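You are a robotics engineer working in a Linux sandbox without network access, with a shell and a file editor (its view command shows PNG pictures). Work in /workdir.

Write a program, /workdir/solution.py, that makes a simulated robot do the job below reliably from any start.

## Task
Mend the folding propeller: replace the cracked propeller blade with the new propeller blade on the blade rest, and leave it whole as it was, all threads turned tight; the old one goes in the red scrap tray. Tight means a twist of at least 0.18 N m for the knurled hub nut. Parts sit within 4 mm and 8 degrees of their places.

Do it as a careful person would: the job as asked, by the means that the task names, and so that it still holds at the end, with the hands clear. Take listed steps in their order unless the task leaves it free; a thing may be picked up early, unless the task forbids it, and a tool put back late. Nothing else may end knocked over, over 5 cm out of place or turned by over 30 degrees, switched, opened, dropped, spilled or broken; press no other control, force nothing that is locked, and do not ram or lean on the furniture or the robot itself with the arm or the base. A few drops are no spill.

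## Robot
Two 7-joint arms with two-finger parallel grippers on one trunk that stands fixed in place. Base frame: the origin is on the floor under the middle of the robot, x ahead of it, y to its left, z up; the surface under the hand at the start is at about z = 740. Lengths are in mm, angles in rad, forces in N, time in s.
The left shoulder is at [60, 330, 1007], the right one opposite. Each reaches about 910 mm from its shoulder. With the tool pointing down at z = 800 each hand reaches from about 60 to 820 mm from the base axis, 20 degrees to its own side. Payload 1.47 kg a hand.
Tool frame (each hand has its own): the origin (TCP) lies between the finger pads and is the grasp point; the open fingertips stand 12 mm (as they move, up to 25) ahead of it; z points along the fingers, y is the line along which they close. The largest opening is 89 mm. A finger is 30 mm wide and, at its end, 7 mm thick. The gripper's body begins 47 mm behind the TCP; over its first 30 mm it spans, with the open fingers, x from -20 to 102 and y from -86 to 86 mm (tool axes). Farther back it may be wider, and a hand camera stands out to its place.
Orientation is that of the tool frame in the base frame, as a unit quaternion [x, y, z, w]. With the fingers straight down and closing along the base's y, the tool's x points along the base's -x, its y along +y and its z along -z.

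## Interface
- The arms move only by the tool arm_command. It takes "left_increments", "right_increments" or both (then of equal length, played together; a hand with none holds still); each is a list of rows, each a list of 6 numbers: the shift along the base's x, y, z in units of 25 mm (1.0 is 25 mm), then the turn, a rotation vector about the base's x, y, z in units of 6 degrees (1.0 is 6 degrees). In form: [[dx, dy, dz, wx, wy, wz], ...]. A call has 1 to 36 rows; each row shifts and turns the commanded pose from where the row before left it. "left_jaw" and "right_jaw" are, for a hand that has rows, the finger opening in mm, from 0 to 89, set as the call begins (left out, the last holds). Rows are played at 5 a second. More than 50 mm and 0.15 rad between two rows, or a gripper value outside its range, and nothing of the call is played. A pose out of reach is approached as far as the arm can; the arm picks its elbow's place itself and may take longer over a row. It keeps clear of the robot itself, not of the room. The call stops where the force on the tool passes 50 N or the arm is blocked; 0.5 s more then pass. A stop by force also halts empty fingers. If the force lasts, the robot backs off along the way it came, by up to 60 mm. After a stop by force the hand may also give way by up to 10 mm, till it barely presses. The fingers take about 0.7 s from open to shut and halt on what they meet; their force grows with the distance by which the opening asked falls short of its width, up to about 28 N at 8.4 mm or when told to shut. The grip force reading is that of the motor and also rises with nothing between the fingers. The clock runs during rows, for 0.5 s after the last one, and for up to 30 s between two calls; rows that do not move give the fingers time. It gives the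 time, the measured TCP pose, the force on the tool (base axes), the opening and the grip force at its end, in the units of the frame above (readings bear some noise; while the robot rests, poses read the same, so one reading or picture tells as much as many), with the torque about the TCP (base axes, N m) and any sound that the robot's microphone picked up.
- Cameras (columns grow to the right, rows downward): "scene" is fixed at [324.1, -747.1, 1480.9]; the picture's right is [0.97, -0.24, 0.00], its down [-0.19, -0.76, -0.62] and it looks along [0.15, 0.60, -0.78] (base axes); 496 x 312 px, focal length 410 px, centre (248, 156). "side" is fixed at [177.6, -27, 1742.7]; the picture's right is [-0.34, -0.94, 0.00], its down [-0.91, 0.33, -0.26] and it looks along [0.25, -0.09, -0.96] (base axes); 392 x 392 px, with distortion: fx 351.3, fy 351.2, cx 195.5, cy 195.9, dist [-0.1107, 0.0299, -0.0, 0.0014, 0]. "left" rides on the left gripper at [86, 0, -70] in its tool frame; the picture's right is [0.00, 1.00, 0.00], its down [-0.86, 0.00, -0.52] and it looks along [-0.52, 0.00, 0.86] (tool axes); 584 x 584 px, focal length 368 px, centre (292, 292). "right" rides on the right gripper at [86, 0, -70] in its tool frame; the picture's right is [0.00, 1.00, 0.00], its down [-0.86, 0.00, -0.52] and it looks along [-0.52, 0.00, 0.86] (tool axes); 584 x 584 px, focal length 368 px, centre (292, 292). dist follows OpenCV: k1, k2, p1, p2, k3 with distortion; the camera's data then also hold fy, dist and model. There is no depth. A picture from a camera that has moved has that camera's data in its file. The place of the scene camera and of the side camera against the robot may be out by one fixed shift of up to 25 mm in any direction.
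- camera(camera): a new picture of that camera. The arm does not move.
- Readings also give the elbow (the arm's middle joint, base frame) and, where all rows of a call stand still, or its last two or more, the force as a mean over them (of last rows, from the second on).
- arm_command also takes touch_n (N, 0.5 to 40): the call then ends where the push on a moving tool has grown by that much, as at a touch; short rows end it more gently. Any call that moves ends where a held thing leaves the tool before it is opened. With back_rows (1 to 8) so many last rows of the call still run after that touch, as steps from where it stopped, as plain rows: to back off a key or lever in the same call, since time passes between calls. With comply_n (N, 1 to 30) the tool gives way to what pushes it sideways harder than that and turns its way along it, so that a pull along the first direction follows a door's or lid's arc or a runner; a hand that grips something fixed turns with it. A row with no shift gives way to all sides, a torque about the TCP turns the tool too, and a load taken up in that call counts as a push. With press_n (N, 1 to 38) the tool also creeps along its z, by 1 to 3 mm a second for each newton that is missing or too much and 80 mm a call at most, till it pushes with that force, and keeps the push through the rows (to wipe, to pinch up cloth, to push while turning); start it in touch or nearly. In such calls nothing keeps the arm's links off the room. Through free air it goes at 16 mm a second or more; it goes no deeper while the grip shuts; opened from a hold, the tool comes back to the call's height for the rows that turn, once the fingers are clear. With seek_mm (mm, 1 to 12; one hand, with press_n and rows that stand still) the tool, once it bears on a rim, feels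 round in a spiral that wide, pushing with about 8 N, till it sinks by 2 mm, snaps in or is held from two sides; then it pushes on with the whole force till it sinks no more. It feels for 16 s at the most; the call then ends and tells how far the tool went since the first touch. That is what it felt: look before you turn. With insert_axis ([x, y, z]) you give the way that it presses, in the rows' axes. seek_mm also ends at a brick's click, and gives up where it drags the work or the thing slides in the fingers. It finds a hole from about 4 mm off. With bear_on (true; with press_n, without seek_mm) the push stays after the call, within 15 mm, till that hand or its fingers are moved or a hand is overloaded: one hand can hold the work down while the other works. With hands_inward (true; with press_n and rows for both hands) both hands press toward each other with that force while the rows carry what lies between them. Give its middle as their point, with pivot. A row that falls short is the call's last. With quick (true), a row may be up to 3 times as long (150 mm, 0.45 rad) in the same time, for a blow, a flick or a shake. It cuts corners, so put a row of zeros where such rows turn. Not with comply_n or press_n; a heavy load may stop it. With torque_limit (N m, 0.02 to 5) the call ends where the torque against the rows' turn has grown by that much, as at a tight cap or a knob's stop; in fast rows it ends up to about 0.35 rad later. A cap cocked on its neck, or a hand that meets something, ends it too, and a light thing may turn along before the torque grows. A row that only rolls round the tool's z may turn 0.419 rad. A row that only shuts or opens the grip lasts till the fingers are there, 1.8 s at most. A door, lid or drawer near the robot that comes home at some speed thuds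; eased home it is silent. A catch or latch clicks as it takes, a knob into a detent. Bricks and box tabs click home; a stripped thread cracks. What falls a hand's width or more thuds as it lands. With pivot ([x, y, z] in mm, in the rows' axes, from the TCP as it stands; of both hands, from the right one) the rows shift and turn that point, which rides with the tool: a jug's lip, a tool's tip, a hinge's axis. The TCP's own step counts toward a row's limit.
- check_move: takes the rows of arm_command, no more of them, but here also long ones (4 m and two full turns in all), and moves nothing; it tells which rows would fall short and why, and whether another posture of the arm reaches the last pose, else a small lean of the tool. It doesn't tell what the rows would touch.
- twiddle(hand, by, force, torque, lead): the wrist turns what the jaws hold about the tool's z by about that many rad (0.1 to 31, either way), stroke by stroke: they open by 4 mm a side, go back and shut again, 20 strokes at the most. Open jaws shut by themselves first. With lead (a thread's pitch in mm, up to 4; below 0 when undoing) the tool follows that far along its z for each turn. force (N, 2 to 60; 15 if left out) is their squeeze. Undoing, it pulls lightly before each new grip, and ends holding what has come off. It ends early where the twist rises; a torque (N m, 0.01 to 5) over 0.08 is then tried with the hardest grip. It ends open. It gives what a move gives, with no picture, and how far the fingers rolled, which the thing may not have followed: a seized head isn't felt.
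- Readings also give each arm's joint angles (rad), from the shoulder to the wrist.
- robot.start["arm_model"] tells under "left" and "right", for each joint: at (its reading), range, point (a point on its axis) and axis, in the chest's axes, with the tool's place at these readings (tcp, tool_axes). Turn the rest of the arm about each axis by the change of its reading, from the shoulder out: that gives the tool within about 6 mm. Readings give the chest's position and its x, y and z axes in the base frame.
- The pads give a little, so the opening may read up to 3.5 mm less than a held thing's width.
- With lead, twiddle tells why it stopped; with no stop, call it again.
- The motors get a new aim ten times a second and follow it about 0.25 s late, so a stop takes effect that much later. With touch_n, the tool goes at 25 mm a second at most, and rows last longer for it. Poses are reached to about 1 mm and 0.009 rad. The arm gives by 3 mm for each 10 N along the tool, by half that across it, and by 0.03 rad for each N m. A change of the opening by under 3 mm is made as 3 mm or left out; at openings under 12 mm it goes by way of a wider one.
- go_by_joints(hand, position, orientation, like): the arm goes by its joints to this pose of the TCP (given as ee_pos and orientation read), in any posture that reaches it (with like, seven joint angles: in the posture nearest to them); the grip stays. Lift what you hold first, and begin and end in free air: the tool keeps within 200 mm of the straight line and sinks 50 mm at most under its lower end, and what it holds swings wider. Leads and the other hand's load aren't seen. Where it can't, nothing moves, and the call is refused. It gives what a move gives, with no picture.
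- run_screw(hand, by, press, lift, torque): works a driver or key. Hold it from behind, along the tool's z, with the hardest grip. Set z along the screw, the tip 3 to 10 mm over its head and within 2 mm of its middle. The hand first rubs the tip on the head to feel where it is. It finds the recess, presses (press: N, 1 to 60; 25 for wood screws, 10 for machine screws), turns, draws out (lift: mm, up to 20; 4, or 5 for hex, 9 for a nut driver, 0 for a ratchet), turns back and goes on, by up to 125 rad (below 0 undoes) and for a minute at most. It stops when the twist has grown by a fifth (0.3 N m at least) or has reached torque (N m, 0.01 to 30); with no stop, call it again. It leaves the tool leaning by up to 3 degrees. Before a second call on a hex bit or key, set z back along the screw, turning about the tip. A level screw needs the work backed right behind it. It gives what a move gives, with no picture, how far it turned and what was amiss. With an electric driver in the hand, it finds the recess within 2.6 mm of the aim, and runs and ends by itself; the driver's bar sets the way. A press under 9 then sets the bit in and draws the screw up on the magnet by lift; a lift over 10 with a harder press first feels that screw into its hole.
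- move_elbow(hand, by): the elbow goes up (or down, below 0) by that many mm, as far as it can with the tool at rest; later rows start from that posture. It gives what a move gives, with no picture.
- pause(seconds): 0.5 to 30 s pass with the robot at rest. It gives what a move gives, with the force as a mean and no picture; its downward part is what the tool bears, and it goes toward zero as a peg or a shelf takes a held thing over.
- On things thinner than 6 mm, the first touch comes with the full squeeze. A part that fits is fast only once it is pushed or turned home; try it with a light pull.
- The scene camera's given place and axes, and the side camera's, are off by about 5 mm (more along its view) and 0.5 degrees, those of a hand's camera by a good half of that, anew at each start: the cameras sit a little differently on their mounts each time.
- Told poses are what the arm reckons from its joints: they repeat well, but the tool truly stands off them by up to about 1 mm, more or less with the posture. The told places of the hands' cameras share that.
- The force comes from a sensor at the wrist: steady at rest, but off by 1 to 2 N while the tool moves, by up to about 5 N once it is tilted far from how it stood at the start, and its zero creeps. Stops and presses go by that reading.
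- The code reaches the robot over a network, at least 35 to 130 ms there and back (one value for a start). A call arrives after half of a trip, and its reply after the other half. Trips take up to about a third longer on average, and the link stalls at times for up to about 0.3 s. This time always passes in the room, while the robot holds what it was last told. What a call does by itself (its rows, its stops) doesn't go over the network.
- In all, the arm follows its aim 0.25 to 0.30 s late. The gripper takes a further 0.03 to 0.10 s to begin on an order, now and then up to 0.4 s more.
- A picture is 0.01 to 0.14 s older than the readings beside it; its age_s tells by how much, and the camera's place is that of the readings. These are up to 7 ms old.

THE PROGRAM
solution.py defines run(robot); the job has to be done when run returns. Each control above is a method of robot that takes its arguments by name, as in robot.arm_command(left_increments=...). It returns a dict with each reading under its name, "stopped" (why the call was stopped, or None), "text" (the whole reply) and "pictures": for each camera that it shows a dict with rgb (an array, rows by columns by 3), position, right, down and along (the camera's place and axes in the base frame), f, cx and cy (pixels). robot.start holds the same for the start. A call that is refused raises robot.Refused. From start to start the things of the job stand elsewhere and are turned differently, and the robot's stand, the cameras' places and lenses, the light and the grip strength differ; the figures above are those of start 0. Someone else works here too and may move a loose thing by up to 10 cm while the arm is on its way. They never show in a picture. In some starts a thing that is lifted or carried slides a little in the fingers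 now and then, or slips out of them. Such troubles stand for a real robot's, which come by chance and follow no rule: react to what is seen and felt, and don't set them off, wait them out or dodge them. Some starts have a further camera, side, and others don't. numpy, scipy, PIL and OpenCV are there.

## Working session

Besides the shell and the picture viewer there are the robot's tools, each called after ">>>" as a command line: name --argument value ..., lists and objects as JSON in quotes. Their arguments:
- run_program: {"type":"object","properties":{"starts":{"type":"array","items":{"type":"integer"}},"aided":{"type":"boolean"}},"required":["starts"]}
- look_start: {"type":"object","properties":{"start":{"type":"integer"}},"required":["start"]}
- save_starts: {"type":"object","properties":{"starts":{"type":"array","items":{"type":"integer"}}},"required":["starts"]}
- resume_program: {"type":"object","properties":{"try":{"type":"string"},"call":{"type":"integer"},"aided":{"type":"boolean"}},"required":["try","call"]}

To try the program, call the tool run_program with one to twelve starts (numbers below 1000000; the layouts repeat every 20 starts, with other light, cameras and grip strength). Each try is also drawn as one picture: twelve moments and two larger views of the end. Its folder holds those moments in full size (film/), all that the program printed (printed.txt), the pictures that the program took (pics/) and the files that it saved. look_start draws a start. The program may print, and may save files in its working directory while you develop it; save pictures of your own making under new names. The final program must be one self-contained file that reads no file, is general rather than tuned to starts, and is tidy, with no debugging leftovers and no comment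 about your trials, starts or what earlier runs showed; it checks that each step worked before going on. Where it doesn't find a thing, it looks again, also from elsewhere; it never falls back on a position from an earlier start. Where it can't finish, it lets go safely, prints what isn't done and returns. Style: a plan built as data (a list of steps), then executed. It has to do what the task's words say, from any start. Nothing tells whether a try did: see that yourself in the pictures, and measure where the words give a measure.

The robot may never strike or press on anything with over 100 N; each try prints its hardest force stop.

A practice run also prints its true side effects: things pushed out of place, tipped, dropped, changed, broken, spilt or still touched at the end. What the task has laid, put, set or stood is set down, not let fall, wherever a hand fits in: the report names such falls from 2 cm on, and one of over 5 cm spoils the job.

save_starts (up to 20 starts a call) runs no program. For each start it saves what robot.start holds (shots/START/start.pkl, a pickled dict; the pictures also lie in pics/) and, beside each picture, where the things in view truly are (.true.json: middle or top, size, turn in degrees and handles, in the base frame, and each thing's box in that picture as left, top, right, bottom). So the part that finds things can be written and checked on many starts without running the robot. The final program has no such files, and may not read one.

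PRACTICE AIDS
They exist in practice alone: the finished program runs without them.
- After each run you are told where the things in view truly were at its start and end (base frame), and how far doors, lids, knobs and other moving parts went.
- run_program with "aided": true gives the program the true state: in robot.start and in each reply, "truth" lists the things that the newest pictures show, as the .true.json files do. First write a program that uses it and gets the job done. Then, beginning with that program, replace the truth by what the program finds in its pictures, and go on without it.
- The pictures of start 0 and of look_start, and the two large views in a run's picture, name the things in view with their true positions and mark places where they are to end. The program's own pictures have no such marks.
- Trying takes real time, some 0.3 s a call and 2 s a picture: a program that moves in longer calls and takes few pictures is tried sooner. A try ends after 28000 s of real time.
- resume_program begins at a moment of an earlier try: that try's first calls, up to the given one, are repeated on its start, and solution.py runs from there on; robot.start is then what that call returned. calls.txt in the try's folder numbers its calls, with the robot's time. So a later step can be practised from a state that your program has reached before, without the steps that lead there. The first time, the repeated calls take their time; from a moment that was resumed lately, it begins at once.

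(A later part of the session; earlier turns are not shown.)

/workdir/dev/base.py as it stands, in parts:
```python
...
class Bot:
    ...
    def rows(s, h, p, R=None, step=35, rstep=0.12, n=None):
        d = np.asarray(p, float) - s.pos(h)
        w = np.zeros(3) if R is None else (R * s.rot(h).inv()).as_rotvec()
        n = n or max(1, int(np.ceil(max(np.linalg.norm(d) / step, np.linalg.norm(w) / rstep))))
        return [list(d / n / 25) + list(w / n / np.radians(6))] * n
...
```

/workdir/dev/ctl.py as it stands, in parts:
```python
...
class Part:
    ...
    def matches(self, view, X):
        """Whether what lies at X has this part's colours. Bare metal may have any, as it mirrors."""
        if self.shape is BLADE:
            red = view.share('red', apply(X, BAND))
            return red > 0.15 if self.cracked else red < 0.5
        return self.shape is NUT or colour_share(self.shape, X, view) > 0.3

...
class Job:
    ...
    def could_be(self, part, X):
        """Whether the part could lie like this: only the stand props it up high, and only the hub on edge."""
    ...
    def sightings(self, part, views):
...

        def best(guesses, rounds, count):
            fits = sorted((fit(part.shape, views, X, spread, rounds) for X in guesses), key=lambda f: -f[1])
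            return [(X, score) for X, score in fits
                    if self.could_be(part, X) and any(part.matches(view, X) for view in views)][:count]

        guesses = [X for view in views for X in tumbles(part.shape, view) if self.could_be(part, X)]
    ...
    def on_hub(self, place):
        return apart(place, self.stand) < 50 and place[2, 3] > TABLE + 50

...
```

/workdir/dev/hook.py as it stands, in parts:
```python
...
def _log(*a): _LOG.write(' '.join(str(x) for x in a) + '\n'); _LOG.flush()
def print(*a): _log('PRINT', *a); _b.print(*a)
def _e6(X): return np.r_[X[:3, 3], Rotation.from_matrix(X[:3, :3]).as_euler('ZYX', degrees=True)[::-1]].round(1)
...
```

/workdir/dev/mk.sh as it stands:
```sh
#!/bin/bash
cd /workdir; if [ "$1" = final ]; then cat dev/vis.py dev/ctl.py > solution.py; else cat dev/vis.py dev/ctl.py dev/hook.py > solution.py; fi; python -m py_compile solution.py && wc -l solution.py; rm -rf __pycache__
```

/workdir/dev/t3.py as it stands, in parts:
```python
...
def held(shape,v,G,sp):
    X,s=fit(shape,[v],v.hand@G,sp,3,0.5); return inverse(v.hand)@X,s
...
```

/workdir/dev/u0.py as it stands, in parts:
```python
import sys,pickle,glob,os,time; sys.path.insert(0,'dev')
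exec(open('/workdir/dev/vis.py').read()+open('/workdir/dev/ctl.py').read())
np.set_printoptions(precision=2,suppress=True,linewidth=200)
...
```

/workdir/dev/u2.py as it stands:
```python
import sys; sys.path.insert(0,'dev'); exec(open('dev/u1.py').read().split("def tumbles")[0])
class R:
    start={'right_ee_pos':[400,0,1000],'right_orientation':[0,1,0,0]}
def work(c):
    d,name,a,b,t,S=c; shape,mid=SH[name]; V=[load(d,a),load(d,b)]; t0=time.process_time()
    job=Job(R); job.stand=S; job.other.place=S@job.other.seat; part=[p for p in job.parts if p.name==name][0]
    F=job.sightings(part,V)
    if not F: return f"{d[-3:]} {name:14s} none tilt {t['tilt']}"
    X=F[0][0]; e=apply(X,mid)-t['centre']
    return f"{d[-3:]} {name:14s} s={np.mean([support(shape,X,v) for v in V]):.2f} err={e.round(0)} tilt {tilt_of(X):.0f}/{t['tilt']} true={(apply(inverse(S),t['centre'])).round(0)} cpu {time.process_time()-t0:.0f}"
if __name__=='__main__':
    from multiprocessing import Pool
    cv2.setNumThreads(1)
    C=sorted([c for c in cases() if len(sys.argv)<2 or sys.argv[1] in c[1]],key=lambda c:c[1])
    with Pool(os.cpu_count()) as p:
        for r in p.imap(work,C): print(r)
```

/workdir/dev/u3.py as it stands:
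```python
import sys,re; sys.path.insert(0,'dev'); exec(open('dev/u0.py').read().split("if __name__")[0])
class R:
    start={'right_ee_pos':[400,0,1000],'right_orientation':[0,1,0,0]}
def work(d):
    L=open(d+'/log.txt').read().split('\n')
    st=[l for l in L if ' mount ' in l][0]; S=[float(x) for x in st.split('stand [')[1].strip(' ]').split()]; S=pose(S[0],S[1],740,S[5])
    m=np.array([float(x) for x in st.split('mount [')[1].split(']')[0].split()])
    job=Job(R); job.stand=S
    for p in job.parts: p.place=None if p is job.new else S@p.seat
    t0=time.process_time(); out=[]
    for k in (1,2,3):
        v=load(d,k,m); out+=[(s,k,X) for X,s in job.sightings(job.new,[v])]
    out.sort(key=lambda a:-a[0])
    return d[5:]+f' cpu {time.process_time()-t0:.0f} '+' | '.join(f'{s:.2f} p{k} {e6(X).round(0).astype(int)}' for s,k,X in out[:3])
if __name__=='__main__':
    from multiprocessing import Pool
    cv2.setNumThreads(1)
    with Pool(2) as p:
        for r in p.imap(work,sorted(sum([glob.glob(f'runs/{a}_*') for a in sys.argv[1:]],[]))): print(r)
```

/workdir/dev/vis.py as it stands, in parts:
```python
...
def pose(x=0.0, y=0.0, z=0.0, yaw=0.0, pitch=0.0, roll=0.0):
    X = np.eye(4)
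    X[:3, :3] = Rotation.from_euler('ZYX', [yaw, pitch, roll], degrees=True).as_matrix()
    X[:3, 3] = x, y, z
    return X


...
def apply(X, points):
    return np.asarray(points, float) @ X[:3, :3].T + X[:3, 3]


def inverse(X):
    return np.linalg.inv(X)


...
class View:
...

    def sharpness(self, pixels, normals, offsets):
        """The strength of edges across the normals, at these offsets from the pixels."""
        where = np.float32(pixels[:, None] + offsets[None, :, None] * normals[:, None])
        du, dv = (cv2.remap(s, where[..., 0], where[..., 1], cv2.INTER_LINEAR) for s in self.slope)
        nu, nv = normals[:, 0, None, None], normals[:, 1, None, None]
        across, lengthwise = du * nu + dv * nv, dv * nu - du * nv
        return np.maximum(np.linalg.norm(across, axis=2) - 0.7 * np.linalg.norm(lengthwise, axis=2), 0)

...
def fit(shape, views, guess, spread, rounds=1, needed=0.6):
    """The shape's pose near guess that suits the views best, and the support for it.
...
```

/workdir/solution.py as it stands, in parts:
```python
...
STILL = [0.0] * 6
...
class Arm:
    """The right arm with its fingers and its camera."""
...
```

```bash
cd /workdir && python - <<'EOF'
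s=open('dev/ctl.py').read()
def rep(a,b,n=1):
    global s
    assert s.count(a)==n,(a,s.count(a)); s=s.replace(a,b)
rep('''        def best(guesses, rounds, count):
            fits = sorted((fit(part.shape, views, X, spread, rounds) for X in guesses), key=lambda f: -f[1])
            return [(X, score) for X, score in fits
                    if self.could_be(part, X) and any(part.matches(view, X) for view in views)][:count]
''','''        def credible(X):                     # seen edge-on, a blade looks like any straight line
            return self.could_be(part, X) and any(
                part.matches(view, X) and (view.faces(X) or self.on_hub(X)) for view in views)

        def best(guesses, rounds, count):
            fits = sorted((fit(part.shape, views, X, spread, rounds) for X in guesses), key=lambda f: -f[1])
            return [(X, score) for X, score in fits if credible(X)][:count]
''')
open('dev/ctl.py','w').write(s)
s=open('dev/vis.py').read()
rep('''    def sharpness(self,''','''    def faces(self, X):
        """Whether the camera looks at the top or the underside of a thing at this pose."""
        eye = apply(inverse(X), self.camera[:3, 3])
        return abs(eye[2]) > 0.45 * np.linalg.norm(eye)

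    def sharpness(self,''')
open('dev/vis.py','w').write(s)
EOF
python dev/u3.py 015 020 | cut -c1-150; python dev/u2.py
```

```text
015_start41 cpu 11 0.85 p1 [ 333 -322  739   -1   -3  -89] | 0.85 p1 [ 333 -321  740   -1   -3  -89] | 0.84 p2 [ 334 -321  742   -2   -3  -89]
015_start42 cpu 10 0.93 p2 [ 340 -187  745   -4    0  -99] | 0.93 p2 [ 340 -187  744   -4    0  -99] | 0.87 p1 [ 342 -186  751   -3    2  -99]
015_start43 cpu 11 0.80 p2 [ 442 -404  750   -6    2 -116] | 0.80 p2 [ 442 -402  753   -3    2 -116]
015_start44 cpu 10 0.92 p2 [ 253 -353  748   -3    1  -61] | 0.92 p2 [ 253 -353  747   -3    1  -61] | 0.79 p1 [ 253 -353  748   -2    1  -61]
015_start45 cpu 9 0.91 p2 [ 299 -278  751   -2    2 -107] | 0.91 p2 [ 299 -278  750   -2    2 -106] | 0.88 p1 [ 297 -281  746   -3    1 -106]
015_start46 cpu 11 0.81 p2 [ 387 -269  736   -5    1 -120] | 0.80 p2 [ 387 -269  737   -5    1 -120] | 0.79 p1 [ 389 -256  757   -4    4 -120]
015_start47 cpu 9 0.95 p2 [ 411 -302  742   -4    0  -92] | 0.95 p2 [ 411 -302  742   -4    0  -92] | 0.91 p1 [ 411 -302  747   -2    1  -92]
015_start48 cpu 10 0.94 p2 [ 287 -414  750   -3    2  -90] | 0.94 p2 [ 288 -414  752   -3    2  -90] | 0.60 p1 [ 296 -543  758  -17    4   92]
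015_start50 cpu 10 0.89 p2 [ 326 -240  758   -2    3 -119] | 0.87 p2 [ 320 -241  737   -7   -2 -118] | 0.84 p1 [ 325 -237  753   -2    2 -118]
015_start51 cpu 9 0.90 p2 [ 317 -238  751   -3    2  -95] | 0.90 p2 [ 317 -238  752   -3    2  -95] | 0.85 p1 [ 317 -237  751   -2    2  -95]
015_start52 cpu 9 0.90 p2 [ 381 -289  746   -5    1  -97] | 0.90 p2 [ 381 -289  746   -5    1  -97] | 0.87 p1 [ 381 -289  747   -4    1  -98]
015_start53 cpu 11 0.83 p2 [ 290 -267  744  -17    0 -125] | 0.83 p2 [ 290 -267  743  -17    0 -125] | 0.79 p1 [ 291 -261  748  -18    0 -125]
020_start66 cpu 10 0.84 p2 [ 389 -268  735   -6    1 -120] | 0.84 p2 [ 389 -268  735   -6    1 -120] | 0.81 p1 [ 391 -262  747   -4    3 -120]
020_start67 cpu 10 0.92 p2 [ 408 -301  744   -4    0  -92] | 0.92 p2 [ 408 -301  744   -4    0  -92] | 0.84 p1 [ 408 -301  748   -3    1  -92]
020_start68 cpu 10 0.93 p2 [ 286 -416  747   -3    1  -90] | 0.93 p2 [ 286 -416  747   -3    1  -90] | 0.62 p1 [ 300 -530  766  -13    3   93]
020_start69 cpu 10 0.90 p1 [ 384 -213  748  -22    2  115] | 0.90 p1 [ 384 -214  747  -21    2  116]
020_start70 cpu 9 0.90 p2 [ 325 -240  753   -3    2 -119] | 0.90 p2 [ 326 -240  756   -2    3 -119] | 0.87 p1 [ 324 -240  749   -4    1 -118]
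020_start71 cpu 10 0.91 p2 [ 316 -238  751   -3    2  -95] | 0.91 p2 [ 317 -238  752   -3    2  -95] | 0.85 p1 [ 316 -240  748   -2    1  -94]
020_start72 cpu 8 0.93 p2 [ 379 -289  740   -6   -1  -97] | 0.93 p2 [ 379 -289  740   -6   -1  -97] | 0.89 p1 [ 381 -292  743   -2    1  -97]
020_start73 cpu 10 0.82 p2 [ 287 -267  745  -18    0 -125] | 0.82 p2 [ 287 -267  744  -18    0 -125] | 0.58 p1 [425  10 765   0 -26  88]
020_start74 cpu 9 0.97 p2 [ 427 -247  749   -2    1  -70] | 0.97 p2 [ 427 -247  750   -2    2  -70] | 0.88 p1 [ 427 -249  746   -3    1  -70]
020_start75 cpu 9 0.93 p2 [ 256 -250  751   -3    2  -75] | 0.93 p2 [ 256 -250  751   -3    2  -75] | 0.88 p1 [ 252 -256  740   -4    0  -74]
020_start76 cpu 9 0.95 p2 [ 261 -269  749   -3    2  -56] | 0.95 p2 [ 261 -269  749   -3    2  -56] | 0.88 p1 [ 263 -264  754   -2    2  -56]
020_start77 cpu 10 0.93 p2 [ 261 -301  753   -3    3  -63] | 0.92 p2 [ 260 -301  751   -3    2  -63] | 0.87 p1 [ 257 -306  743   -3    1  -62]
100 blade clamp    s=0.89 err=[-0.  0. -0.] tilt 18/18 true=[48. 77. 14.] cpu 3
101 blade clamp    none tilt 44
104 blade clamp    s=0.85 err=[ 0.  0. -0.] tilt 13/13 true=[  0. -84.  15.] cpu 4
105 blade clamp    s=0.73 err=[-1. -0.  0.] tilt 0/0 true=[-0.  0. 77.] cpu 5
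106 blade clamp    s=0.81 err=[1. 0. 1.] tilt 0/0 true=[ 1. -1. 77.] cpu 5
107 blade clamp    s=0.79 err=[-0. -0.  0.] tilt 1/0 true=[ 0.  1. 77.] cpu 5
108 blade clamp    s=0.68 err=[1. 2. 5.] tilt 12/168 true=[46. 74. 11.] cpu 5
109 blade clamp    s=0.84 err=[-1. -1.  1.] tilt 0/0 true=[-1.  1. 77.] cpu 5
100 cracked blade  s=0.90 err=[-1.  1. -1.] tilt 39/40 true=[101.  -1.  43.] cpu 7
101 cracked blade  s=0.91 err=[-2. -1. -3.] tilt 16/164 true=[ 76. -31.  20.] cpu 6
102 cracked blade  s=0.86 err=[-1. -0. -0.] tilt 19/20 true=[102.   9.  13.] cpu 6
105 cracked blade  s=0.89 err=[-1.  0.  0.] tilt 16/163 true=[111.  19.  12.] cpu 6
106 cracked blade  s=0.80 err=[1. 1. 1.] tilt 5/6 true=[  77. -100.    4.] cpu 8
107 cracked blade  s=0.67 err=[-0.  0.  0.] tilt 90/90 true=[103.   1.  37.] cpu 8
109 cracked blade  s=0.88 err=[-0. -1. -0.] tilt 16/17 true=[78.  9. 16.] cpu 6
100 hub nut        s=0.64 err=[-1.  1.  1.] tilt 2/0 true=[ -1. 134.   7.] cpu 3
101 hub nut        s=0.82 err=[-1. -0. -2.] tilt 1/0 true=[11. 45. 47.] cpu 3
102 hub nut        s=0.83 err=[-1. -1. -0.] tilt 2/180 true=[-106.   97.    7.] cpu 3
103 hub nut        s=0.93 err=[-0. -1.  0.] tilt 1/0 true=[-1.  0. 97.] cpu 3
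104 hub nut        s=0.82 err=[ 0.  1. -0.] tilt 3/0 true=[-116.   63.    7.] cpu 4
105 hub nut        s=0.92 err=[-1. -0.  1.] tilt 1/0 true=[-0.  1. 97.] cpu 2
106 hub nut        s=0.74 err=[ 2. -1.  2.] tilt 7/0 true=[ -6. -47.  21.] cpu 2
107 hub nut        s=0.70 err=[-1.  0.  0.] tilt 13/0 true=[-50.  23.  21.] cpu 3
108 hub nut        none tilt 90
109 hub nut        s=0.82 err=[-0. -1.  1.] tilt 0/0 true=[-33.  -7.  85.] cpu 3
100 new blade      s=0.85 err=[-1.  0. -1.] tilt 22/21 true=[101. -49.  13.] cpu 6
101 new blade      s=0.69 err=[-1. -0. -3.] tilt 90/90 true=[102.  -3.  38.] cpu 8
102 new blade      s=0.82 err=[-1. -0.  0.] tilt 5/6 true=[99. 82.  4.] cpu 8
104 new blade      s=0.80 err=[ 0. -0. -1.] tilt 10/9 true=[101. -26.  16.] cpu 8
105 new blade      s=0.91 err=[-1.  0. -1.] tilt 4/175 true=[112.  73.   4.] cpu 6
106 new blade      s=0.80 err=[1. 1. 0.] tilt 90/90 true=[105.  -8.  37.] cpu 7
107 new blade      s=0.77 err=[-1. -1. -0.] tilt 16/16 true=[105.  25.  13.] cpu 7
108 new blade      s=0.87 err=[-0.  1. -0.] tilt 5/175 true=[114.  66.   4.] cpu 5
109 new blade      s=0.79 err=[ 0. -1.  0.] tilt 12/11 true=[124. -13.  13.] cpu 8
100 spinner cap    s=0.91 err=[-1.  1. -0.] tilt 0/0 true=[  1.   1. 103.] cpu 2
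102 spinner cap    s=0.87 err=[-1. -0. -1.] tilt 0/0 true=[ -0.   0. 103.] cpu 2
104 spinner cap    s=0.87 err=[ 1.  0. -1.] tilt 1/0 true=[  1.  -1. 103.] cpu 2
105 spinner cap    s=0.92 err=[-1.  0. -1.] tilt 0/0 true=[ -0.   1. 103.] cpu 2
106 spinner cap    s=0.89 err=[ 0.  0. -1.] tilt 1/0 true=[  1.  -1. 103.] cpu 2
108 spinner cap    s=0.91 err=[-0.  1. -0.] tilt 0/0 true=[  1.  -1. 103.] cpu 2
```

```bash
cd /workdir && grep -H 'left the tool' runs/0*/log.txt | grep -v 'runs/01[789]' | sed 's/log.txt://; s/stopped in.*//; s/F=.*//' | cut -c1-170; ls runs | sed 's/_.*//' | uniq -c | tr '\n' ' '; cat dev/droptest.py | head -40
```

```text
runs/015_start48/ 96 move<rise<take<bring                         t=345 [ 450.2 -370.6  914.8    0.1    0.   -43.8] 
runs/015_start51/153 feel<take<bring                              t=480 [ 556.6 -347.4  808.8    0.1    0.   -37.9] 
runs/016_start63/ 65 feel<travel<lay<set_aside                    t=280 [ 580.  -120.1  869.2    0.4   -0.3  -57.6] 
runs/016_start63/172 move<rise<take<bring                         t=485 [ 581.8 -120.7  914.8   -0.1    0.1  -60.2] 
runs/016_start63/215 move<rise<take<bring                         t=702 [ 593.4 -203.6  854.5   -0.2    0.   -87.5] 
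runs/020_start69/124 move<travel<lay<set_aside                    t=419 [ 430.5 -324.6  914.6   -0.3   -0.  -146.6] 
runs/020_start71/155 feel<take<bring                              t=485 [ 496.6 -286.2  800.7    0.1    0.1   22.1] 
runs/020_start73/163 feel<take<bring                              t=522 [ 411.  -479.3  792.3   -0.2    0.3 -120.7] 
runs/020_start75/168 move<rise<take<bring                         t=510 [364.  -47.4 915.6  -0.   -0.3   6.7] 
      1 002       1 003       1 004       1 005       1 006       1 007       1 008       1 009       1 010       1 011       4 012      12 013       2 014      12 015      12 016       1 017       1 018      10 019      12 020       1 021       1 022       1 023 
def run(robot):
    job = Job(robot); plan = make_plan(job); arm = job.arm
    rng = np.random.default_rng(int(robot.start['pictures']['right']['rgb'].sum()) % 100000)
    for step in plan[:3]: carry_out(job, step)
    for part in (job.cap, job.nut, job.clamp, job.old, job.new):
        try:
            _log('== drop', part.name)
            job.find(part); job.take(part)
            H = at_height(levelled(part.hand_for(job.stand @ part.seat)), rng.choice([893, 905, 915]))
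            if not workable(H): H = H @ pose(yaw=180)
            arm.travel(H); arm.travel(H); arm.held = None
            centred = rng.random() < 0.5
            if centred: arm.set_opening(part.width + 5); r = 0
            else:
                a, r = rng.uniform(0, 360), rng.uniform(0, 50)
                D = pose(yaw=a) @ pose(1, yaw=-a)
                arm.move(within_reach(at_height(H @ moved(np.eye(4), np.r_[D[:3, 3] * r, 0, 0, 0]), 915)))
                arm.move(within_reach(at_height(arm.aim @ moved(np.eye(4), np.r_[D[:3, 3] * 60, 0, 0, 0]), 915)), opening=part.width + 5)
            arm.play([STILL] * 8)
            a = arm.look_from(within_reach(job.stand @ pose(0, 0, 280, 90)))
            b = arm.look_from(within_reach(job.stand @ pose(0, 0, 280, -90)))
            key = {'new blade': 'propeller blade', 'cracked blade': 'cracked propeller blade', 'hub nut': 'knurled hub nut'}.get(part.name, part.name)
            T = [t for t in arm.reading['truth'] if t['name'] == key]
            _log('DROP', part.name, 'centred' if centred else f'r={r:.0f}', 'pics', a.n, b.n, [{k: v for k, v in t.items() if k not in ('box', 'name')} for t in T])
            try:
                seat = job.stand @ part.seat
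                v = arm.look_from(raised(job.grip_pose(part, seat), HOVER), part.opening)
                X, s = fit(part.shape, [v], raised(seat, 4), np.r_[0.5, 0.5, 5, part.lying], 2, 0.4)
                part.place = None
                if s > 0.6:
                    part.place = X; job.take(part); job.set_aside(part); _log('WAS ON HUB')
            except Trouble as t: _log('TROUBLE2', t); job.free_hand()
        except Trouble as t:
            _log('TROUBLE', t)
            try: job.free_hand()
            except Trouble: return
    arm.rise(1000)
```

```bash
cd /workdir && cat > dev/drophook.py <<'EOF'

# ---- development: let go of things on purpose, to exercise the recovery
_D = dict(part=None, left=None, rng=None, done={})
_play = Arm.play
def _p(self, rows, side='right', **o):
    if _D['rng'] is None: _D['rng'] = np.random.default_rng(int(self.robot.start['pictures']['right']['rgb'].sum()) % 100000)
    if self.held is not _D['part']:
        _D['part'], _D['left'] = self.held, None
        if self.held:
            n = _D['done'].get(self.held.name, 0); rng = _D['rng']
            if rng.random() < _CHANCE.get(self.held.name, 0) and n < 1:
                _D['left'] = rng.uniform(25, 130) if rng.random() < 0.7 else rng.uniform(130, 400)
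    if _D['left'] is not None:
        d = np.cumsum(25 * np.linalg.norm(np.array(rows)[:, :3], axis=1))
        if d[-1] < _D['left']: _D['left'] -= d[-1]
        else:
            k = int(np.argmax(d >= _D['left'])); _D['left'] = None; name = self.held.name
            _D['done'][name] = 1
            if k:
                st = _play(self, rows[:k], side, **o)
                if st: return st
            _log('DROP', name, _e6(self.hand)); _b.print('DROP', name, _e6(self.hand)[:3])
            _play(self, rows[k:k + 2] + [STILL], side, right_jaw=self.opening + 7)
            _play(self, [STILL] * 3, side, right_jaw=0)
            return 'x'
    return _play(self, rows, side, **o)
Arm.play = _p
_CHANCE = {'spinner cap': 0.3, 'hub nut': 0.3, 'blade clamp': 0.3, 'cracked blade': 0.8, 'new blade': 0.4}
EOF
dev/mk.sh && cat dev/drophook.py >> solution.py
```

```text
1296 solution.py
```

>>> run_program --starts '[110,111,112,113,114,115,116,117,118,119]' --aided true

```text
start 110: the program ran to its end; ended at 650 s after 205 calls; force stops 0; side effects: none; picture: runs/024_start110/film.png
truly, at the start (base frame, mm): motor stand middle [463.0, -144.0, 795.0], turned -105.0 degrees; propeller blade middle [286.0, -312.0, 753.0], turned -119.0 degrees; propeller blade middle [490.0, -41.0, 804.0], turned 75.0 degrees; blade clamp middle [463.0, -144.0, 817.0], turned -105.0 degrees; spinner cap middle [463.0, -144.0, 842.0], turned -105.0 degrees; cracked propeller blade middle [436.0, -247.0, 804.0], turned -105.0 degrees; red scrap tray top [289.0, 284.0, 744.0], turned -99.0 degrees; orange t-shirt middle [704.0, -509.0, 786.0], its own corners (two of the hem, then the upper outer ends) [[802.0, -552.0, 742.0], [770.0, -533.0, 741.0],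 [800.0, -469.0, 770.0], [800.0, -483.0, 744.0]], the middle of its top edge [645.0, -487.0, 819.0], 12% lying open; leaflet middle [739.0, -127.0, 873.0], turned -105.0 degrees; red scrap tray middle [289.0, 284.0, 755.0], turned -99.0 degrees; blade rest middle [283.0, -316.0, 751.0], turned -119.0 degrees
truly, at the end (base frame, mm): motor stand middle [463.0, -144.0, 795.0], turned -105.0 degrees; propeller blade middle [299.0, -306.0, 752.0], turned -90.0 degrees; propeller blade middle [490.0, -41.0, 800.0], turned 76.0 degrees; blade clamp middle [424.0, 61.0, 747.0], turned -45.0 degrees; knurled hub nut middle [364.0, -13.0, 747.0], turned -27.0 degrees; spinner cap middle [293.0, -107.0, 763.0], turned -105.0 degrees; cracked propeller blade middle [286.0, 296.0, 748.0], turned 85.0 degrees; red scrap tray top [289.0, 284.0, 744.0], turned -99.0 degrees; blade rest middle [278.0, -316.0, 751.0], turned -118.0 degrees
DROP cracked blade [ 455.4 -171.3  901.4]
While trying to put the cracked blade in the scrap tray: the cracked blade slipped out of the fingers.
While trying to put the new blade on its pin: the new blade slipped out of the fingers.
While trying to put the new blade on its pin: the fingers met something over the new blade.
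While trying to put the new blade on its pin: the fingers met something over the new blade.
While trying to put the new blade on its pin: the fingers met something over the new blade.
While trying to put the new blade on its pin: the fingers met something over the new blade.
Not done: put the new blade on its pin; set the new blade straight; set the other blade straight; put the blade clamp back; put the hub nut back and tighten it; snap the spinner cap back on.

start 111: the program ran to its end; ended at 594 s after 190 calls; force stops 0; side effects: none; picture: runs/024_start111/film.png
truly, at the start (base frame, mm): motor stand middle [450.0, -56.0, 795.0], turned -38.0 degrees; propeller blade middle [311.0, -319.0, 753.0], turned -94.0 degrees; propeller blade middle [366.0, 9.0, 804.0], turned 142.0 degrees; blade clamp middle [450.0, -56.0, 817.0], turned -38.0 degrees; spinner cap middle [450.0, -56.0, 842.0], turned -38.0 degrees; cracked propeller blade middle [534.0, -121.0, 804.0], turned -38.0 degrees; red scrap tray top [338.0, 233.0, 744.0], turned -101.0 degrees; red scrap tray middle [338.0, 233.0, 755.0], turned -101.0 degrees; blade rest middle [311.0, -324.0, 751.0], turned -95.0 degrees; chequered cloth middle [788.0, 269.0, 768.0], its own corners [[675.0, 327.0, 747.0], [690.0, 249.0, 743.0], [851.0, 146.0, 749.0], [941.0, 263.0, 756.0]], 20% lying open
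truly, at the end (base frame, mm): motor stand middle [450.0, -56.0, 795.0], turned -38.0 degrees; propeller blade middle [301.0, -317.0, 752.0], turned -83.0 degrees; propeller blade middle [366.0, 9.0, 800.0], turned 142.0 degrees; blade clamp middle [532.0, 157.0, 747.0], turned -68.0 degrees; knurled hub nut middle [629.0, 23.0, 747.0], turned -39.0 degrees; spinner cap middle [568.0, 72.0, 763.0], turned -76.0 degrees; cracked propeller blade middle [326.0, 226.0, 748.0], turned 87.0 degrees; red scrap tray top [338.0, 233.0, 744.0], turned -101.0 degrees; blade rest middle [303.0, -325.0, 751.0], turned -93.0 degrees
DROP spinner cap [449.1 -56.8 900.5]
While trying to pull off the spinner cap: the spinner cap slipped out of the fingers.
DROP new blade [ 316.5 -240.8  842.2]
While trying to put the new blade on its pin: the new blade slipped out of the fingers.
While trying to put the new blade on its pin: the fingers met something over the new blade.
While trying to put the new blade on its pin: the fingers met something over the new blade.
While trying to put the new blade on its pin: the fingers did not close on the new blade.
While trying to put the new blade on its pin: the fingers met something over the new blade.
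Not done: put the new blade on its pin; set the new blade straight; set the other blade straight; put the blade clamp back; put the hub nut back and tighten it; snap the spinner cap back on.

start 112: the program ran to its end; ended at 897 s after 292 calls; force stops 0; side effects: none; picture: runs/024_start112/film.png
truly, at the start (base frame, mm): motor stand middle [510.0, -262.0, 795.0], turned -81.0 degrees; propeller blade middle [371.0, -368.0, 753.0], turned -97.0 degrees; propeller blade middle [494.0, -157.0, 804.0], turned 99.0 degrees; blade clamp middle [510.0, -262.0, 817.0], turned -81.0 degrees; spinner cap middle [510.0, -262.0, 842.0], turned -81.0 degrees; cracked propeller blade middle [525.0, -367.0, 804.0], turned -81.0 degrees; red scrap tray top [332.0, 150.0, 744.0], turned -101.0 degrees; blade rest middle [370.0, -373.0, 751.0], turned -98.0 degrees; red scrap tray middle [332.0, 150.0, 755.0], turned -101.0 degrees; orange t-shirt middle [754.0, -608.0, 786.0], its own corners (two of the hem, then the upper outer ends) [[852.0, -651.0, 742.0], [820.0, -633.0, 741.0], [851.0, -569.0, 770.0], [850.0, -583.0, 744.0]], the middle of its top edge [695.0, -587.0, 819.0], 12% lying open; leaflet middle [752.0, -235.0, 873.0], turned -90.0 degrees
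truly, at the end (base frame, mm): motor stand middle [509.0, -262.0, 795.0], turned -81.0 degrees; propeller blade middle [524.0, -367.0, 804.0], turned -82.0 degrees; propeller blade middle [493.0, -157.0, 804.0], turned 99.0 degrees; blade clamp middle [510.0, -262.0, 817.0], turned -82.0 degrees; spinner cap middle [509.0, -262.0, 842.0], turned -73.0 degrees; cracked propeller blade middle [331.0, 137.0, 748.0], turned -101.0 degrees; red scrap tray top [332.0, 150.0, 744.0], turned -101.0 degrees; leaflet middle [752.0, -235.0, 873.0], turned -90.0 degrees; blade rest middle [371.0, -372.0, 751.0], turned -98.0 degrees
DROP hub nut [429.6 -70.4 914.8]
While trying to undo the hub nut: the hub nut slipped out of the fingers.
DROP cracked blade [ 514.6 -288.7  915.6]
While trying to put the cracked blade in the scrap tray: the cracked blade slipped out of the fingers.
While trying to put the blade clamp back: the fingers did not close on the blade clamp.
DROP spinner cap [ 352.7 -168.8  861.2]
While trying to snap the spinner cap back on: the spinner cap slipped out of the fingers.
The propeller is mended, and the cracked blade is in the scrap tray.

start 113: the program ran to its end; ended at 686 s after 215 calls; force stops 1, the hardest at 50 N; side effects: fp blade a is still touched; picture: runs/024_start113/film.png
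truly, at the start (base frame, mm): motor stand middle [425.0, -21.0, 795.0], turned -92.0 degrees; propeller blade middle [244.0, -334.0, 750.0], turned -121.0 degrees; propeller blade middle [428.0, 86.0, 804.0], turned 88.0 degrees; blade clamp middle [425.0, -21.0, 817.0], turned -92.0 degrees; spinner cap middle [425.0, -21.0, 842.0], turned -92.0 degrees; cracked propeller blade middle [422.0, -127.0, 804.0], turned -92.0 degrees; red scrap tray top [284.0, 134.0, 744.0], turned -87.0 degrees; red scrap tray middle [284.0, 134.0, 755.0], turned -87.0 degrees; leaflet middle [739.0, -193.0, 873.0], turned -85.0 degrees; blade rest middle [268.0, -425.0, 751.0], turned -95.0 degrees; chequered cloth middle [738.0, 169.0, 768.0], its own corners [[625.0, 227.0, 747.0], [640.0, 149.0, 743.0], [801.0, 46.0, 749.0], [891.0, 163.0, 756.0]], 20% lying open; top plate middle [532.0, 495.0, 764.0], turned -90.0 degrees
truly, at the end (base frame, mm): motor stand middle [425.0, -21.0, 795.0], turned -92.0 degrees; propeller blade middle [212.0, -315.0, 744.0], turned -153.0 degrees; propeller blade middle [428.0, 85.0, 800.0], turned 89.0 degrees; blade clamp middle [398.0, -467.0, 747.0], turned -122.0 degrees; knurled hub nut middle [305.0, -143.0, 747.0], turned -3.0 degrees; spinner cap middle [510.0, -312.0, 763.0], turned 160.0 degrees; cracked propeller blade middle [285.0, 122.0, 748.0], turned -87.0 degrees; red scrap tray top [284.0, 134.0, 744.0], turned -87.0 degrees; blade rest middle [268.0, -425.0, 751.0], turned -95.0 degrees
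While trying to pull off the spinner cap: the spinner cap slipped out of the fingers.
While trying to pull off the spinner cap: the hand was stopped (stopped in row 3 (right hand): the held thing left the tool; the commanded pose is now the measured one).
While trying to lift off the blade clamp: the blade clamp slipped out of the fingers.
While trying to lift off the blade clamp: the hand fell short.
DROP cracked blade [422.7 -48.  916.3]
While trying to put the cracked blade in the scrap tray: the cracked blade slipped out of the fingers.
While trying to put the new blade on its pin: the fingers did not close on the new blade.
While trying to put the new blade on its pin: the fingers did not close on the new blade.
While trying to put the new blade on its pin: the fingers did not close on the new blade.
While trying to put the new blade on its pin: the hand fell short.
While trying to put the new blade on its pin: the hand fell short.
Not done: put the new blade on its pin; set the new blade straight; set the other blade straight; put the blade clamp back; put the hub nut back and tighten it; snap the spinner cap back on.

start 114: the program ran to its end; ended at 864 s after 249 calls; force stops 0; side effects: fp cracked on the floor; fp cracked was dropped, not set down; picture: runs/024_start114/film.png
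truly, at the start (base frame, mm): motor stand middle [464.0, -1.0, 795.0], turned -71.0 degrees; propeller blade middle [455.0, -322.0, 753.0], turned -70.0 degrees; propeller blade middle [431.0, 100.0, 804.0], turned 108.0 degrees; blade clamp middle [464.0, -1.0, 817.0], turned -71.0 degrees; spinner cap middle [464.0, -1.0, 842.0], turned -71.0 degrees; cracked propeller blade middle [498.0, -102.0, 804.0], turned -72.0 degrees; red scrap tray top [440.0, 228.0, 744.0], turned -90.0 degrees; red scrap tray middle [440.0, 228.0, 755.0], turned -90.0 degrees; blade rest middle [456.0, -327.0, 751.0], turned -70.0 degrees
truly, at the end (base frame, mm): motor stand middle [464.0, -1.0, 795.0], turned -72.0 degrees; propeller blade middle [455.0, -322.0, 753.0], turned -70.0 degrees; propeller blade middle [390.0, 70.0, 800.0], turned 145.0 degrees; blade clamp middle [651.0, -313.0, 747.0], turned -42.0 degrees; knurled hub nut middle [628.0, -59.0, 747.0], turned -163.0 degrees; spinner cap middle [604.0, 48.0, 763.0], turned -131.0 degrees; cracked propeller blade middle [243.0, 109.0, 31.0], turned -30.0 degrees; red scrap tray top [440.0, 228.0, 744.0], turned -90.0 degrees; blade rest middle [456.0, -327.0, 751.0], turned -70.0 degrees
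DROP cracked blade [430.1 108.  915.1]
While trying to put the cracked blade in the scrap tray: the cracked blade slipped out of the fingers.
While trying to put the cracked blade in the scrap tray: the cracked blade is nowhere to be seen.
While trying to put the cracked blade in the scrap tray: the cracked blade is nowhere to be seen.
While trying to put the cracked blade in the scrap tray: the cracked blade is nowhere to be seen.
While trying to put the cracked blade in the scrap tray: the cracked blade is nowhere to be seen.
Not done: put the cracked blade in the scrap tray; put the new blade on its pin; set the new blade straight; set the other blade straight; put the blade clamp back; put the hub nut back and tighten it; snap the spinner cap back on.

start 115: the program ran to its end; ended at 1301 s after 456 calls; force stops 0; side effects: none; picture: runs/024_start115/film.png
truly, at the start (base frame, mm): motor stand middle [507.0, -107.0, 795.0], turned -83.0 degrees; propeller blade middle [277.0, -327.0, 753.0], turned -74.0 degrees; propeller blade middle [494.0, -1.0, 804.0], turned 96.0 degrees; blade clamp middle [506.0, -107.0, 817.0], turned -83.0 degrees; spinner cap middle [507.0, -107.0, 842.0], turned -83.0 degrees; cracked propeller blade middle [519.0, -213.0, 804.0], turned -84.0 degrees; red scrap tray top [284.0, 202.0, 744.0], turned -74.0 degrees; red scrap tray middle [284.0, 202.0, 755.0], turned -74.0 degrees; blade rest middle [278.0, -333.0, 751.0], turned -75.0 degrees; leaflet middle [734.0, -148.0, 873.0], turned -77.0 degrees; chequered cloth middle [738.0, 269.0, 768.0], its own corners [[625.0, 327.0, 747.0], [640.0, 249.0, 743.0], [801.0, 146.0, 749.0], [891.0, 263.0, 756.0]], 20% lying open
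truly, at the end (base frame, mm): motor stand middle [506.0, -107.0, 795.0], turned -84.0 degrees; propeller blade middle [519.0, -213.0, 804.0], turned -83.0 degrees; propeller blade middle [495.0, -2.0, 804.0], turned 96.0 degrees; blade clamp middle [507.0, -107.0, 817.0], turned -84.0 degrees; spinner cap middle [506.0, -107.0, 842.0], turned -164.0 degrees; cracked propeller blade middle [285.0, 202.0, 748.0], turned -75.0 degrees; red scrap tray top [284.0, 203.0, 744.0], turned -74.0 degrees; leaflet middle [734.0, -148.0, 873.0], turned -77.0 degrees; blade rest middle [279.0, -324.0, 751.0], turned -77.0 degrees
DROP spinner cap [ 507.1 -106.8  873.6]
While trying to pull off the spinner cap: the spinner cap slipped out of the fingers.
DROP blade clamp [ 481.1 -106.3  914.1]
While trying to lift off the blade clamp: the blade clamp slipped out of the fingers.
While trying to lift off the blade clamp: the fingers met something over the blade clamp.
While trying to lift off the blade clamp: the fingers met something over the blade clamp.
DROP cracked blade [421.1  12.  916.1]
While trying to put the cracked blade in the scrap tray: the cracked blade slipped out of the fingers.
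DROP new blade [ 255.5 -250.3  872.7]
While trying to put the new blade on its pin: the new blade slipped out of the fingers.
While trying to put the new blade on its pin: the fingers did not close on the new blade.
While trying to put the new blade on its pin: the new blade has slid in the fingers.
While trying to put the new blade on its pin: the new blade has slid in the fingers.
While trying to put the blade clamp back: the blade clamp slipped out of the fingers.
While trying to put the blade clamp back: the blade clamp slipped out of the fingers.
The propeller is mended, and the cracked blade is in the scrap tray.

start 116: the program ran to its end; ended at 942 s after 298 calls; force stops 0; side effects: none; picture: runs/024_start116/film.png
truly, at the start (base frame, mm): motor stand middle [301.0, -32.0, 795.0], turned -86.0 degrees; propeller blade middle [306.0, -333.0, 753.0], turned -55.0 degrees; propeller blade middle [293.0, 74.0, 804.0], turned 94.0 degrees; blade clamp middle [301.0, -32.0, 817.0], turned -86.0 degrees; spinner cap middle [301.0, -32.0, 842.0], turned -86.0 degrees; cracked propeller blade middle [309.0, -138.0, 804.0], turned -86.0 degrees; red scrap tray top [272.0, 200.0, 744.0], turned -87.0 degrees; chequered cloth middle [738.0, 269.0, 768.0], its own corners [[625.0, 327.0, 747.0], [640.0, 249.0, 743.0], [801.0, 146.0, 749.0], [891.0, 263.0, 756.0]], 20% lying open; thumb nut middle [659.0, 575.0, 756.0], turned 90.0 degrees; top plate middle [532.0, 595.0, 764.0], turned -90.0 degrees; blade rest middle [308.0, -338.0, 751.0], turned -56.0 degrees; red scrap tray middle [272.0, 200.0, 755.0], turned -87.0 degrees; parts board middle [626.0, 655.0, 751.0], turned -90.0 degrees; leaflet middle [691.0, -152.0, 873.0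], turned -95.0 degrees
truly, at the end (base frame, mm): motor stand middle [301.0, -32.0, 795.0], turned -86.0 degrees; propeller blade middle [307.0, -139.0, 804.0], turned -87.0 degrees; propeller blade middle [293.0, 74.0, 804.0], turned 94.0 degrees; blade clamp middle [301.0, -32.0, 817.0], turned -87.0 degrees; spinner cap middle [301.0, -32.0, 842.0], turned -87.0 degrees; cracked propeller blade middle [260.0, 208.0, 748.0], turned -95.0 degrees; red scrap tray top [272.0, 200.0, 744.0], turned -87.0 degrees; red scrap tray middle [272.0, 200.0, 755.0], turned -87.0 degrees; blade rest middle [310.0, -337.0, 751.0], turned -57.0 degrees; leaflet middle [691.0, -152.0, 873.0], turned -95.0 degrees
DROP cracked blade [303.9 -57.9 863.2]
While trying to put the cracked blade in the scrap tray: the cracked blade slipped out of the fingers.
DROP new blade [ 262.2 -265.4  815. ]
While trying to put the new blade on its pin: the new blade slipped out of the fingers.
DROP hub nut [509.6 -96.2 811.3]
While trying to put the hub nut back and tighten it: the hub nut slipped out of the fingers.
The propeller is mended, and the cracked blade is in the scrap tray.

start 117: the program ran to its end; ended at 2886 s after 460 calls; force stops 0; side effects: none; picture: runs/024_start117/film.png
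truly, at the start (base frame, mm): motor stand middle [495.0, 53.0, 795.0], turned -90.0 degrees; propeller blade middle [296.0, -372.0, 753.0], turned -63.0 degrees; propeller blade middle [496.0, 159.0, 804.0], turned 90.0 degrees; blade clamp middle [495.0, 53.0, 817.0], turned -90.0 degrees; spinner cap middle [495.0, 53.0, 842.0], turned -90.0 degrees; cracked propeller blade middle [495.0, -54.0, 804.0], turned -90.0 degrees; red scrap tray top [265.0, 173.0, 744.0], turned -86.0 degrees; leaflet middle [741.0, -102.0, 873.0], turned -79.0 degrees; red scrap tray middle [265.0, 173.0, 755.0], turned -86.0 degrees; blade rest middle [299.0, -377.0, 751.0], turned -63.0 degrees
truly, at the end (base frame, mm): motor stand middle [495.0, 53.0, 795.0], turned -90.0 degrees; propeller blade middle [499.0, -53.0, 804.0], turned -87.0 degrees; propeller blade middle [500.0, 159.0, 804.0], turned 87.0 degrees; blade clamp middle [495.0, 52.0, 817.0], turned -91.0 degrees; knurled hub nut middle [495.0, 53.0, 832.0], turned 32.0 degrees; spinner cap middle [353.0, -96.0, 763.0], turned -60.0 degrees; cracked propeller blade middle [267.0, 162.0, 748.0], turned -86.0 degrees; red scrap tray top [265.0, 173.0, 744.0], turned -86.0 degrees; leaflet middle [741.0, -102.0, 873.0], turned -79.0 degrees; red scrap tray middle [265.0, 173.0, 755.0], turned -86.0 degrees; chequered cloth middle [738.0, 269.0, 768.0], its own corners [[625.0, 327.0, 747.0], [640.0, 249.0, 743.0], [801.0, 145.0, 749.0], [891.0, 263.0, 756.0]], 20% lying open
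DROP hub nut [495.3  53.7 914.4]
While trying to undo the hub nut: the hub nut slipped out of the fingers.
DROP cracked blade [494.5  26.  901.7]
While trying to put the cracked blade in the scrap tray: the cracked blade slipped out of the fingers.
DROP new blade [ 257.9 -300.8  902. ]
While trying to put the new blade on its pin: the new blade slipped out of the fingers.
While trying to put the new blade on its pin: the fingers met something over the new blade.
DROP blade clamp [446.2 -38.4 913.9]
While trying to put the blade clamp back: the blade clamp slipped out of the fingers.
While trying to put the blade clamp back: the fingers met something over the blade clamp.
While trying to put the blade clamp back: the fingers met something over the blade clamp.
While trying to put the hub nut back and tighten it: the hub nut turns without getting anywhere.
While trying to put the hub nut back and tighten it: the hub nut turns without getting anywhere.
While trying to put the hub nut back and tighten it: the hub nut turns without getting anywhere.
While trying to put the hub nut back and tighten it: the hub nut turns without getting anywhere.
While trying to put the hub nut back and tighten it: the hub nut turns without getting anywhere.
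Not done: put the hub nut back and tighten it; snap the spinner cap back on.

start 118: the program ran to its end; ended at 875 s after 262 calls; force stops 0; side effects: none; picture: runs/024_start118/film.png
truly, at the start (base frame, mm): motor stand middle [440.0, -259.0, 795.0], turned -127.0 degrees; propeller blade middle [260.0, -317.0, 753.0], turned -96.0 degrees; propeller blade middle [504.0, -174.0, 804.0], turned 53.0 degrees; blade clamp middle [440.0, -259.0, 817.0], turned -127.0 degrees; spinner cap middle [440.0, -259.0, 842.0], turned -127.0 degrees; cracked propeller blade middle [375.0, -344.0, 804.0], turned -127.0 degrees; red scrap tray top [284.0, 216.0, 744.0], turned -96.0 degrees; blade rest middle [259.0, -323.0, 751.0], turned -96.0 degrees; leaflet middle [724.0, -108.0, 873.0], turned -93.0 degrees; orange t-shirt middle [704.0, -558.0, 786.0], its own corners (two of the hem, then the upper outer ends) [[802.0, -601.0, 742.0], [770.0, -583.0, 741.0], [801.0, -519.0, 770.0], [800.0, -533.0, 744.0]], the middle of its top edge [645.0, -537.0, 819.0], 12% lying open; red scrap tray middle [284.0, 216.0, 755.0], turned -96.0 degrees; chequered cloth middle [738.0, 269.0, 768.0], its own corners [[625.0, 327.0, 747.0], [640.0, 249.0, 743.0], [801.0, 146.0, 749.0], [891.0, 263.0, 756.0]], 20% lying open
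truly, at the end (base frame, mm): motor stand middle [439.0, -260.0, 795.0], turned -127.0 degrees; propeller blade middle [376.0, -345.0, 804.0], turned -127.0 degrees; propeller blade middle [504.0, -175.0, 804.0], turned 52.0 degrees; blade clamp middle [440.0, -259.0, 817.0], turned -127.0 degrees; spinner cap middle [439.0, -260.0, 842.0], turned -80.0 degrees; cracked propeller blade middle [283.0, 214.0, 748.0], turned -95.0 degrees; red scrap tray top [284.0, 216.0, 744.0], turned -96.0 degrees; blade rest middle [260.0, -323.0, 751.0], turned -96.0 degrees; leaflet middle [724.0, -108.0, 873.0], turned -93.0 degrees
While trying to lift off the blade clamp: the blade clamp slipped out of the fingers.
DROP blade clamp [352.3 -47.7 894.6]
While trying to lift off the blade clamp: the blade clamp slipped out of the fingers.
DROP cracked blade [ 423.5 -280.9  915. ]
While trying to put the cracked blade in the scrap tray: the cracked blade slipped out of the fingers.
The propeller is mended, and the cracked blade is in the scrap tray.

start 119: the program ran to its end; ended at 2728 s after 381 calls; force stops 0; side effects: none; picture: runs/024_start119/film.png
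truly, at the start (base frame, mm): motor stand middle [541.0, -138.0, 795.0], turned -84.0 degrees; propeller blade middle [470.0, -413.0, 753.0], turned -73.0 degrees; propeller blade middle [530.0, -32.0, 804.0], turned 96.0 degrees; blade clamp middle [541.0, -138.0, 817.0], turned -84.0 degrees; spinner cap middle [541.0, -138.0, 842.0], turned -84.0 degrees; cracked propeller blade middle [551.0, -244.0, 804.0], turned -84.0 degrees; red scrap tray top [436.0, 139.0, 744.0], turned -100.0 degrees; red scrap tray middle [436.0, 139.0, 755.0], turned -100.0 degrees; blade rest middle [471.0, -419.0, 751.0], turned -73.0 degrees
truly, at the end (base frame, mm): motor stand middle [541.0, -138.0, 795.0], turned -84.0 degrees; propeller blade middle [550.0, -243.0, 804.0], turned -86.0 degrees; propeller blade middle [534.0, -32.0, 804.0], turned 93.0 degrees; blade clamp middle [541.0, -138.0, 817.0], turned -85.0 degrees; knurled hub nut middle [541.0, -138.0, 831.0], turned -150.0 degrees; spinner cap middle [615.0, 61.0, 763.0], turned -174.0 degrees; cracked propeller blade middle [436.0, 136.0, 748.0], turned -100.0 degrees; red scrap tray top [436.0, 139.0, 744.0], turned -100.0 degrees; leaflet middle [877.0, -210.0, 873.0], turned -102.0 degrees; blade rest middle [472.0, -418.0, 751.0], turned -73.0 degrees; red scrap tray middle [436.0, 139.0, 755.0], turned -100.0 degrees
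DROP hub nut [ 513.3 -138.3  914.2]
While trying to undo the hub nut: the hub nut slipped out of the fingers.
DROP blade clamp [ 597.4 -401.1  914.1]
While trying to lift off the blade clamp: the blade clamp slipped out of the fingers.
DROP cracked blade [ 544.1 -162.6  875.9]
While trying to put the cracked blade in the scrap tray: the cracked blade slipped out of the fingers.
DROP new blade [ 445.3 -335.5  899.7]
While trying to put the new blade on its pin: the new blade slipped out of the fingers.
While trying to put the hub nut back and tighten it: the hub nut turns without getting anywhere.
While trying to put the hub nut back and tighten it: the hub nut turns without getting anywhere.
While trying to put the hub nut back and tighten it: the hub nut turns without getting anywhere.
While trying to put the hub nut back and tighten it: the hub nut turns without getting anywhere.
While trying to put the hub nut back and tighten it: the hub nut turns without getting anywhere.
Not done: put the hub nut back and tighten it; snap the spinner cap back on.
```

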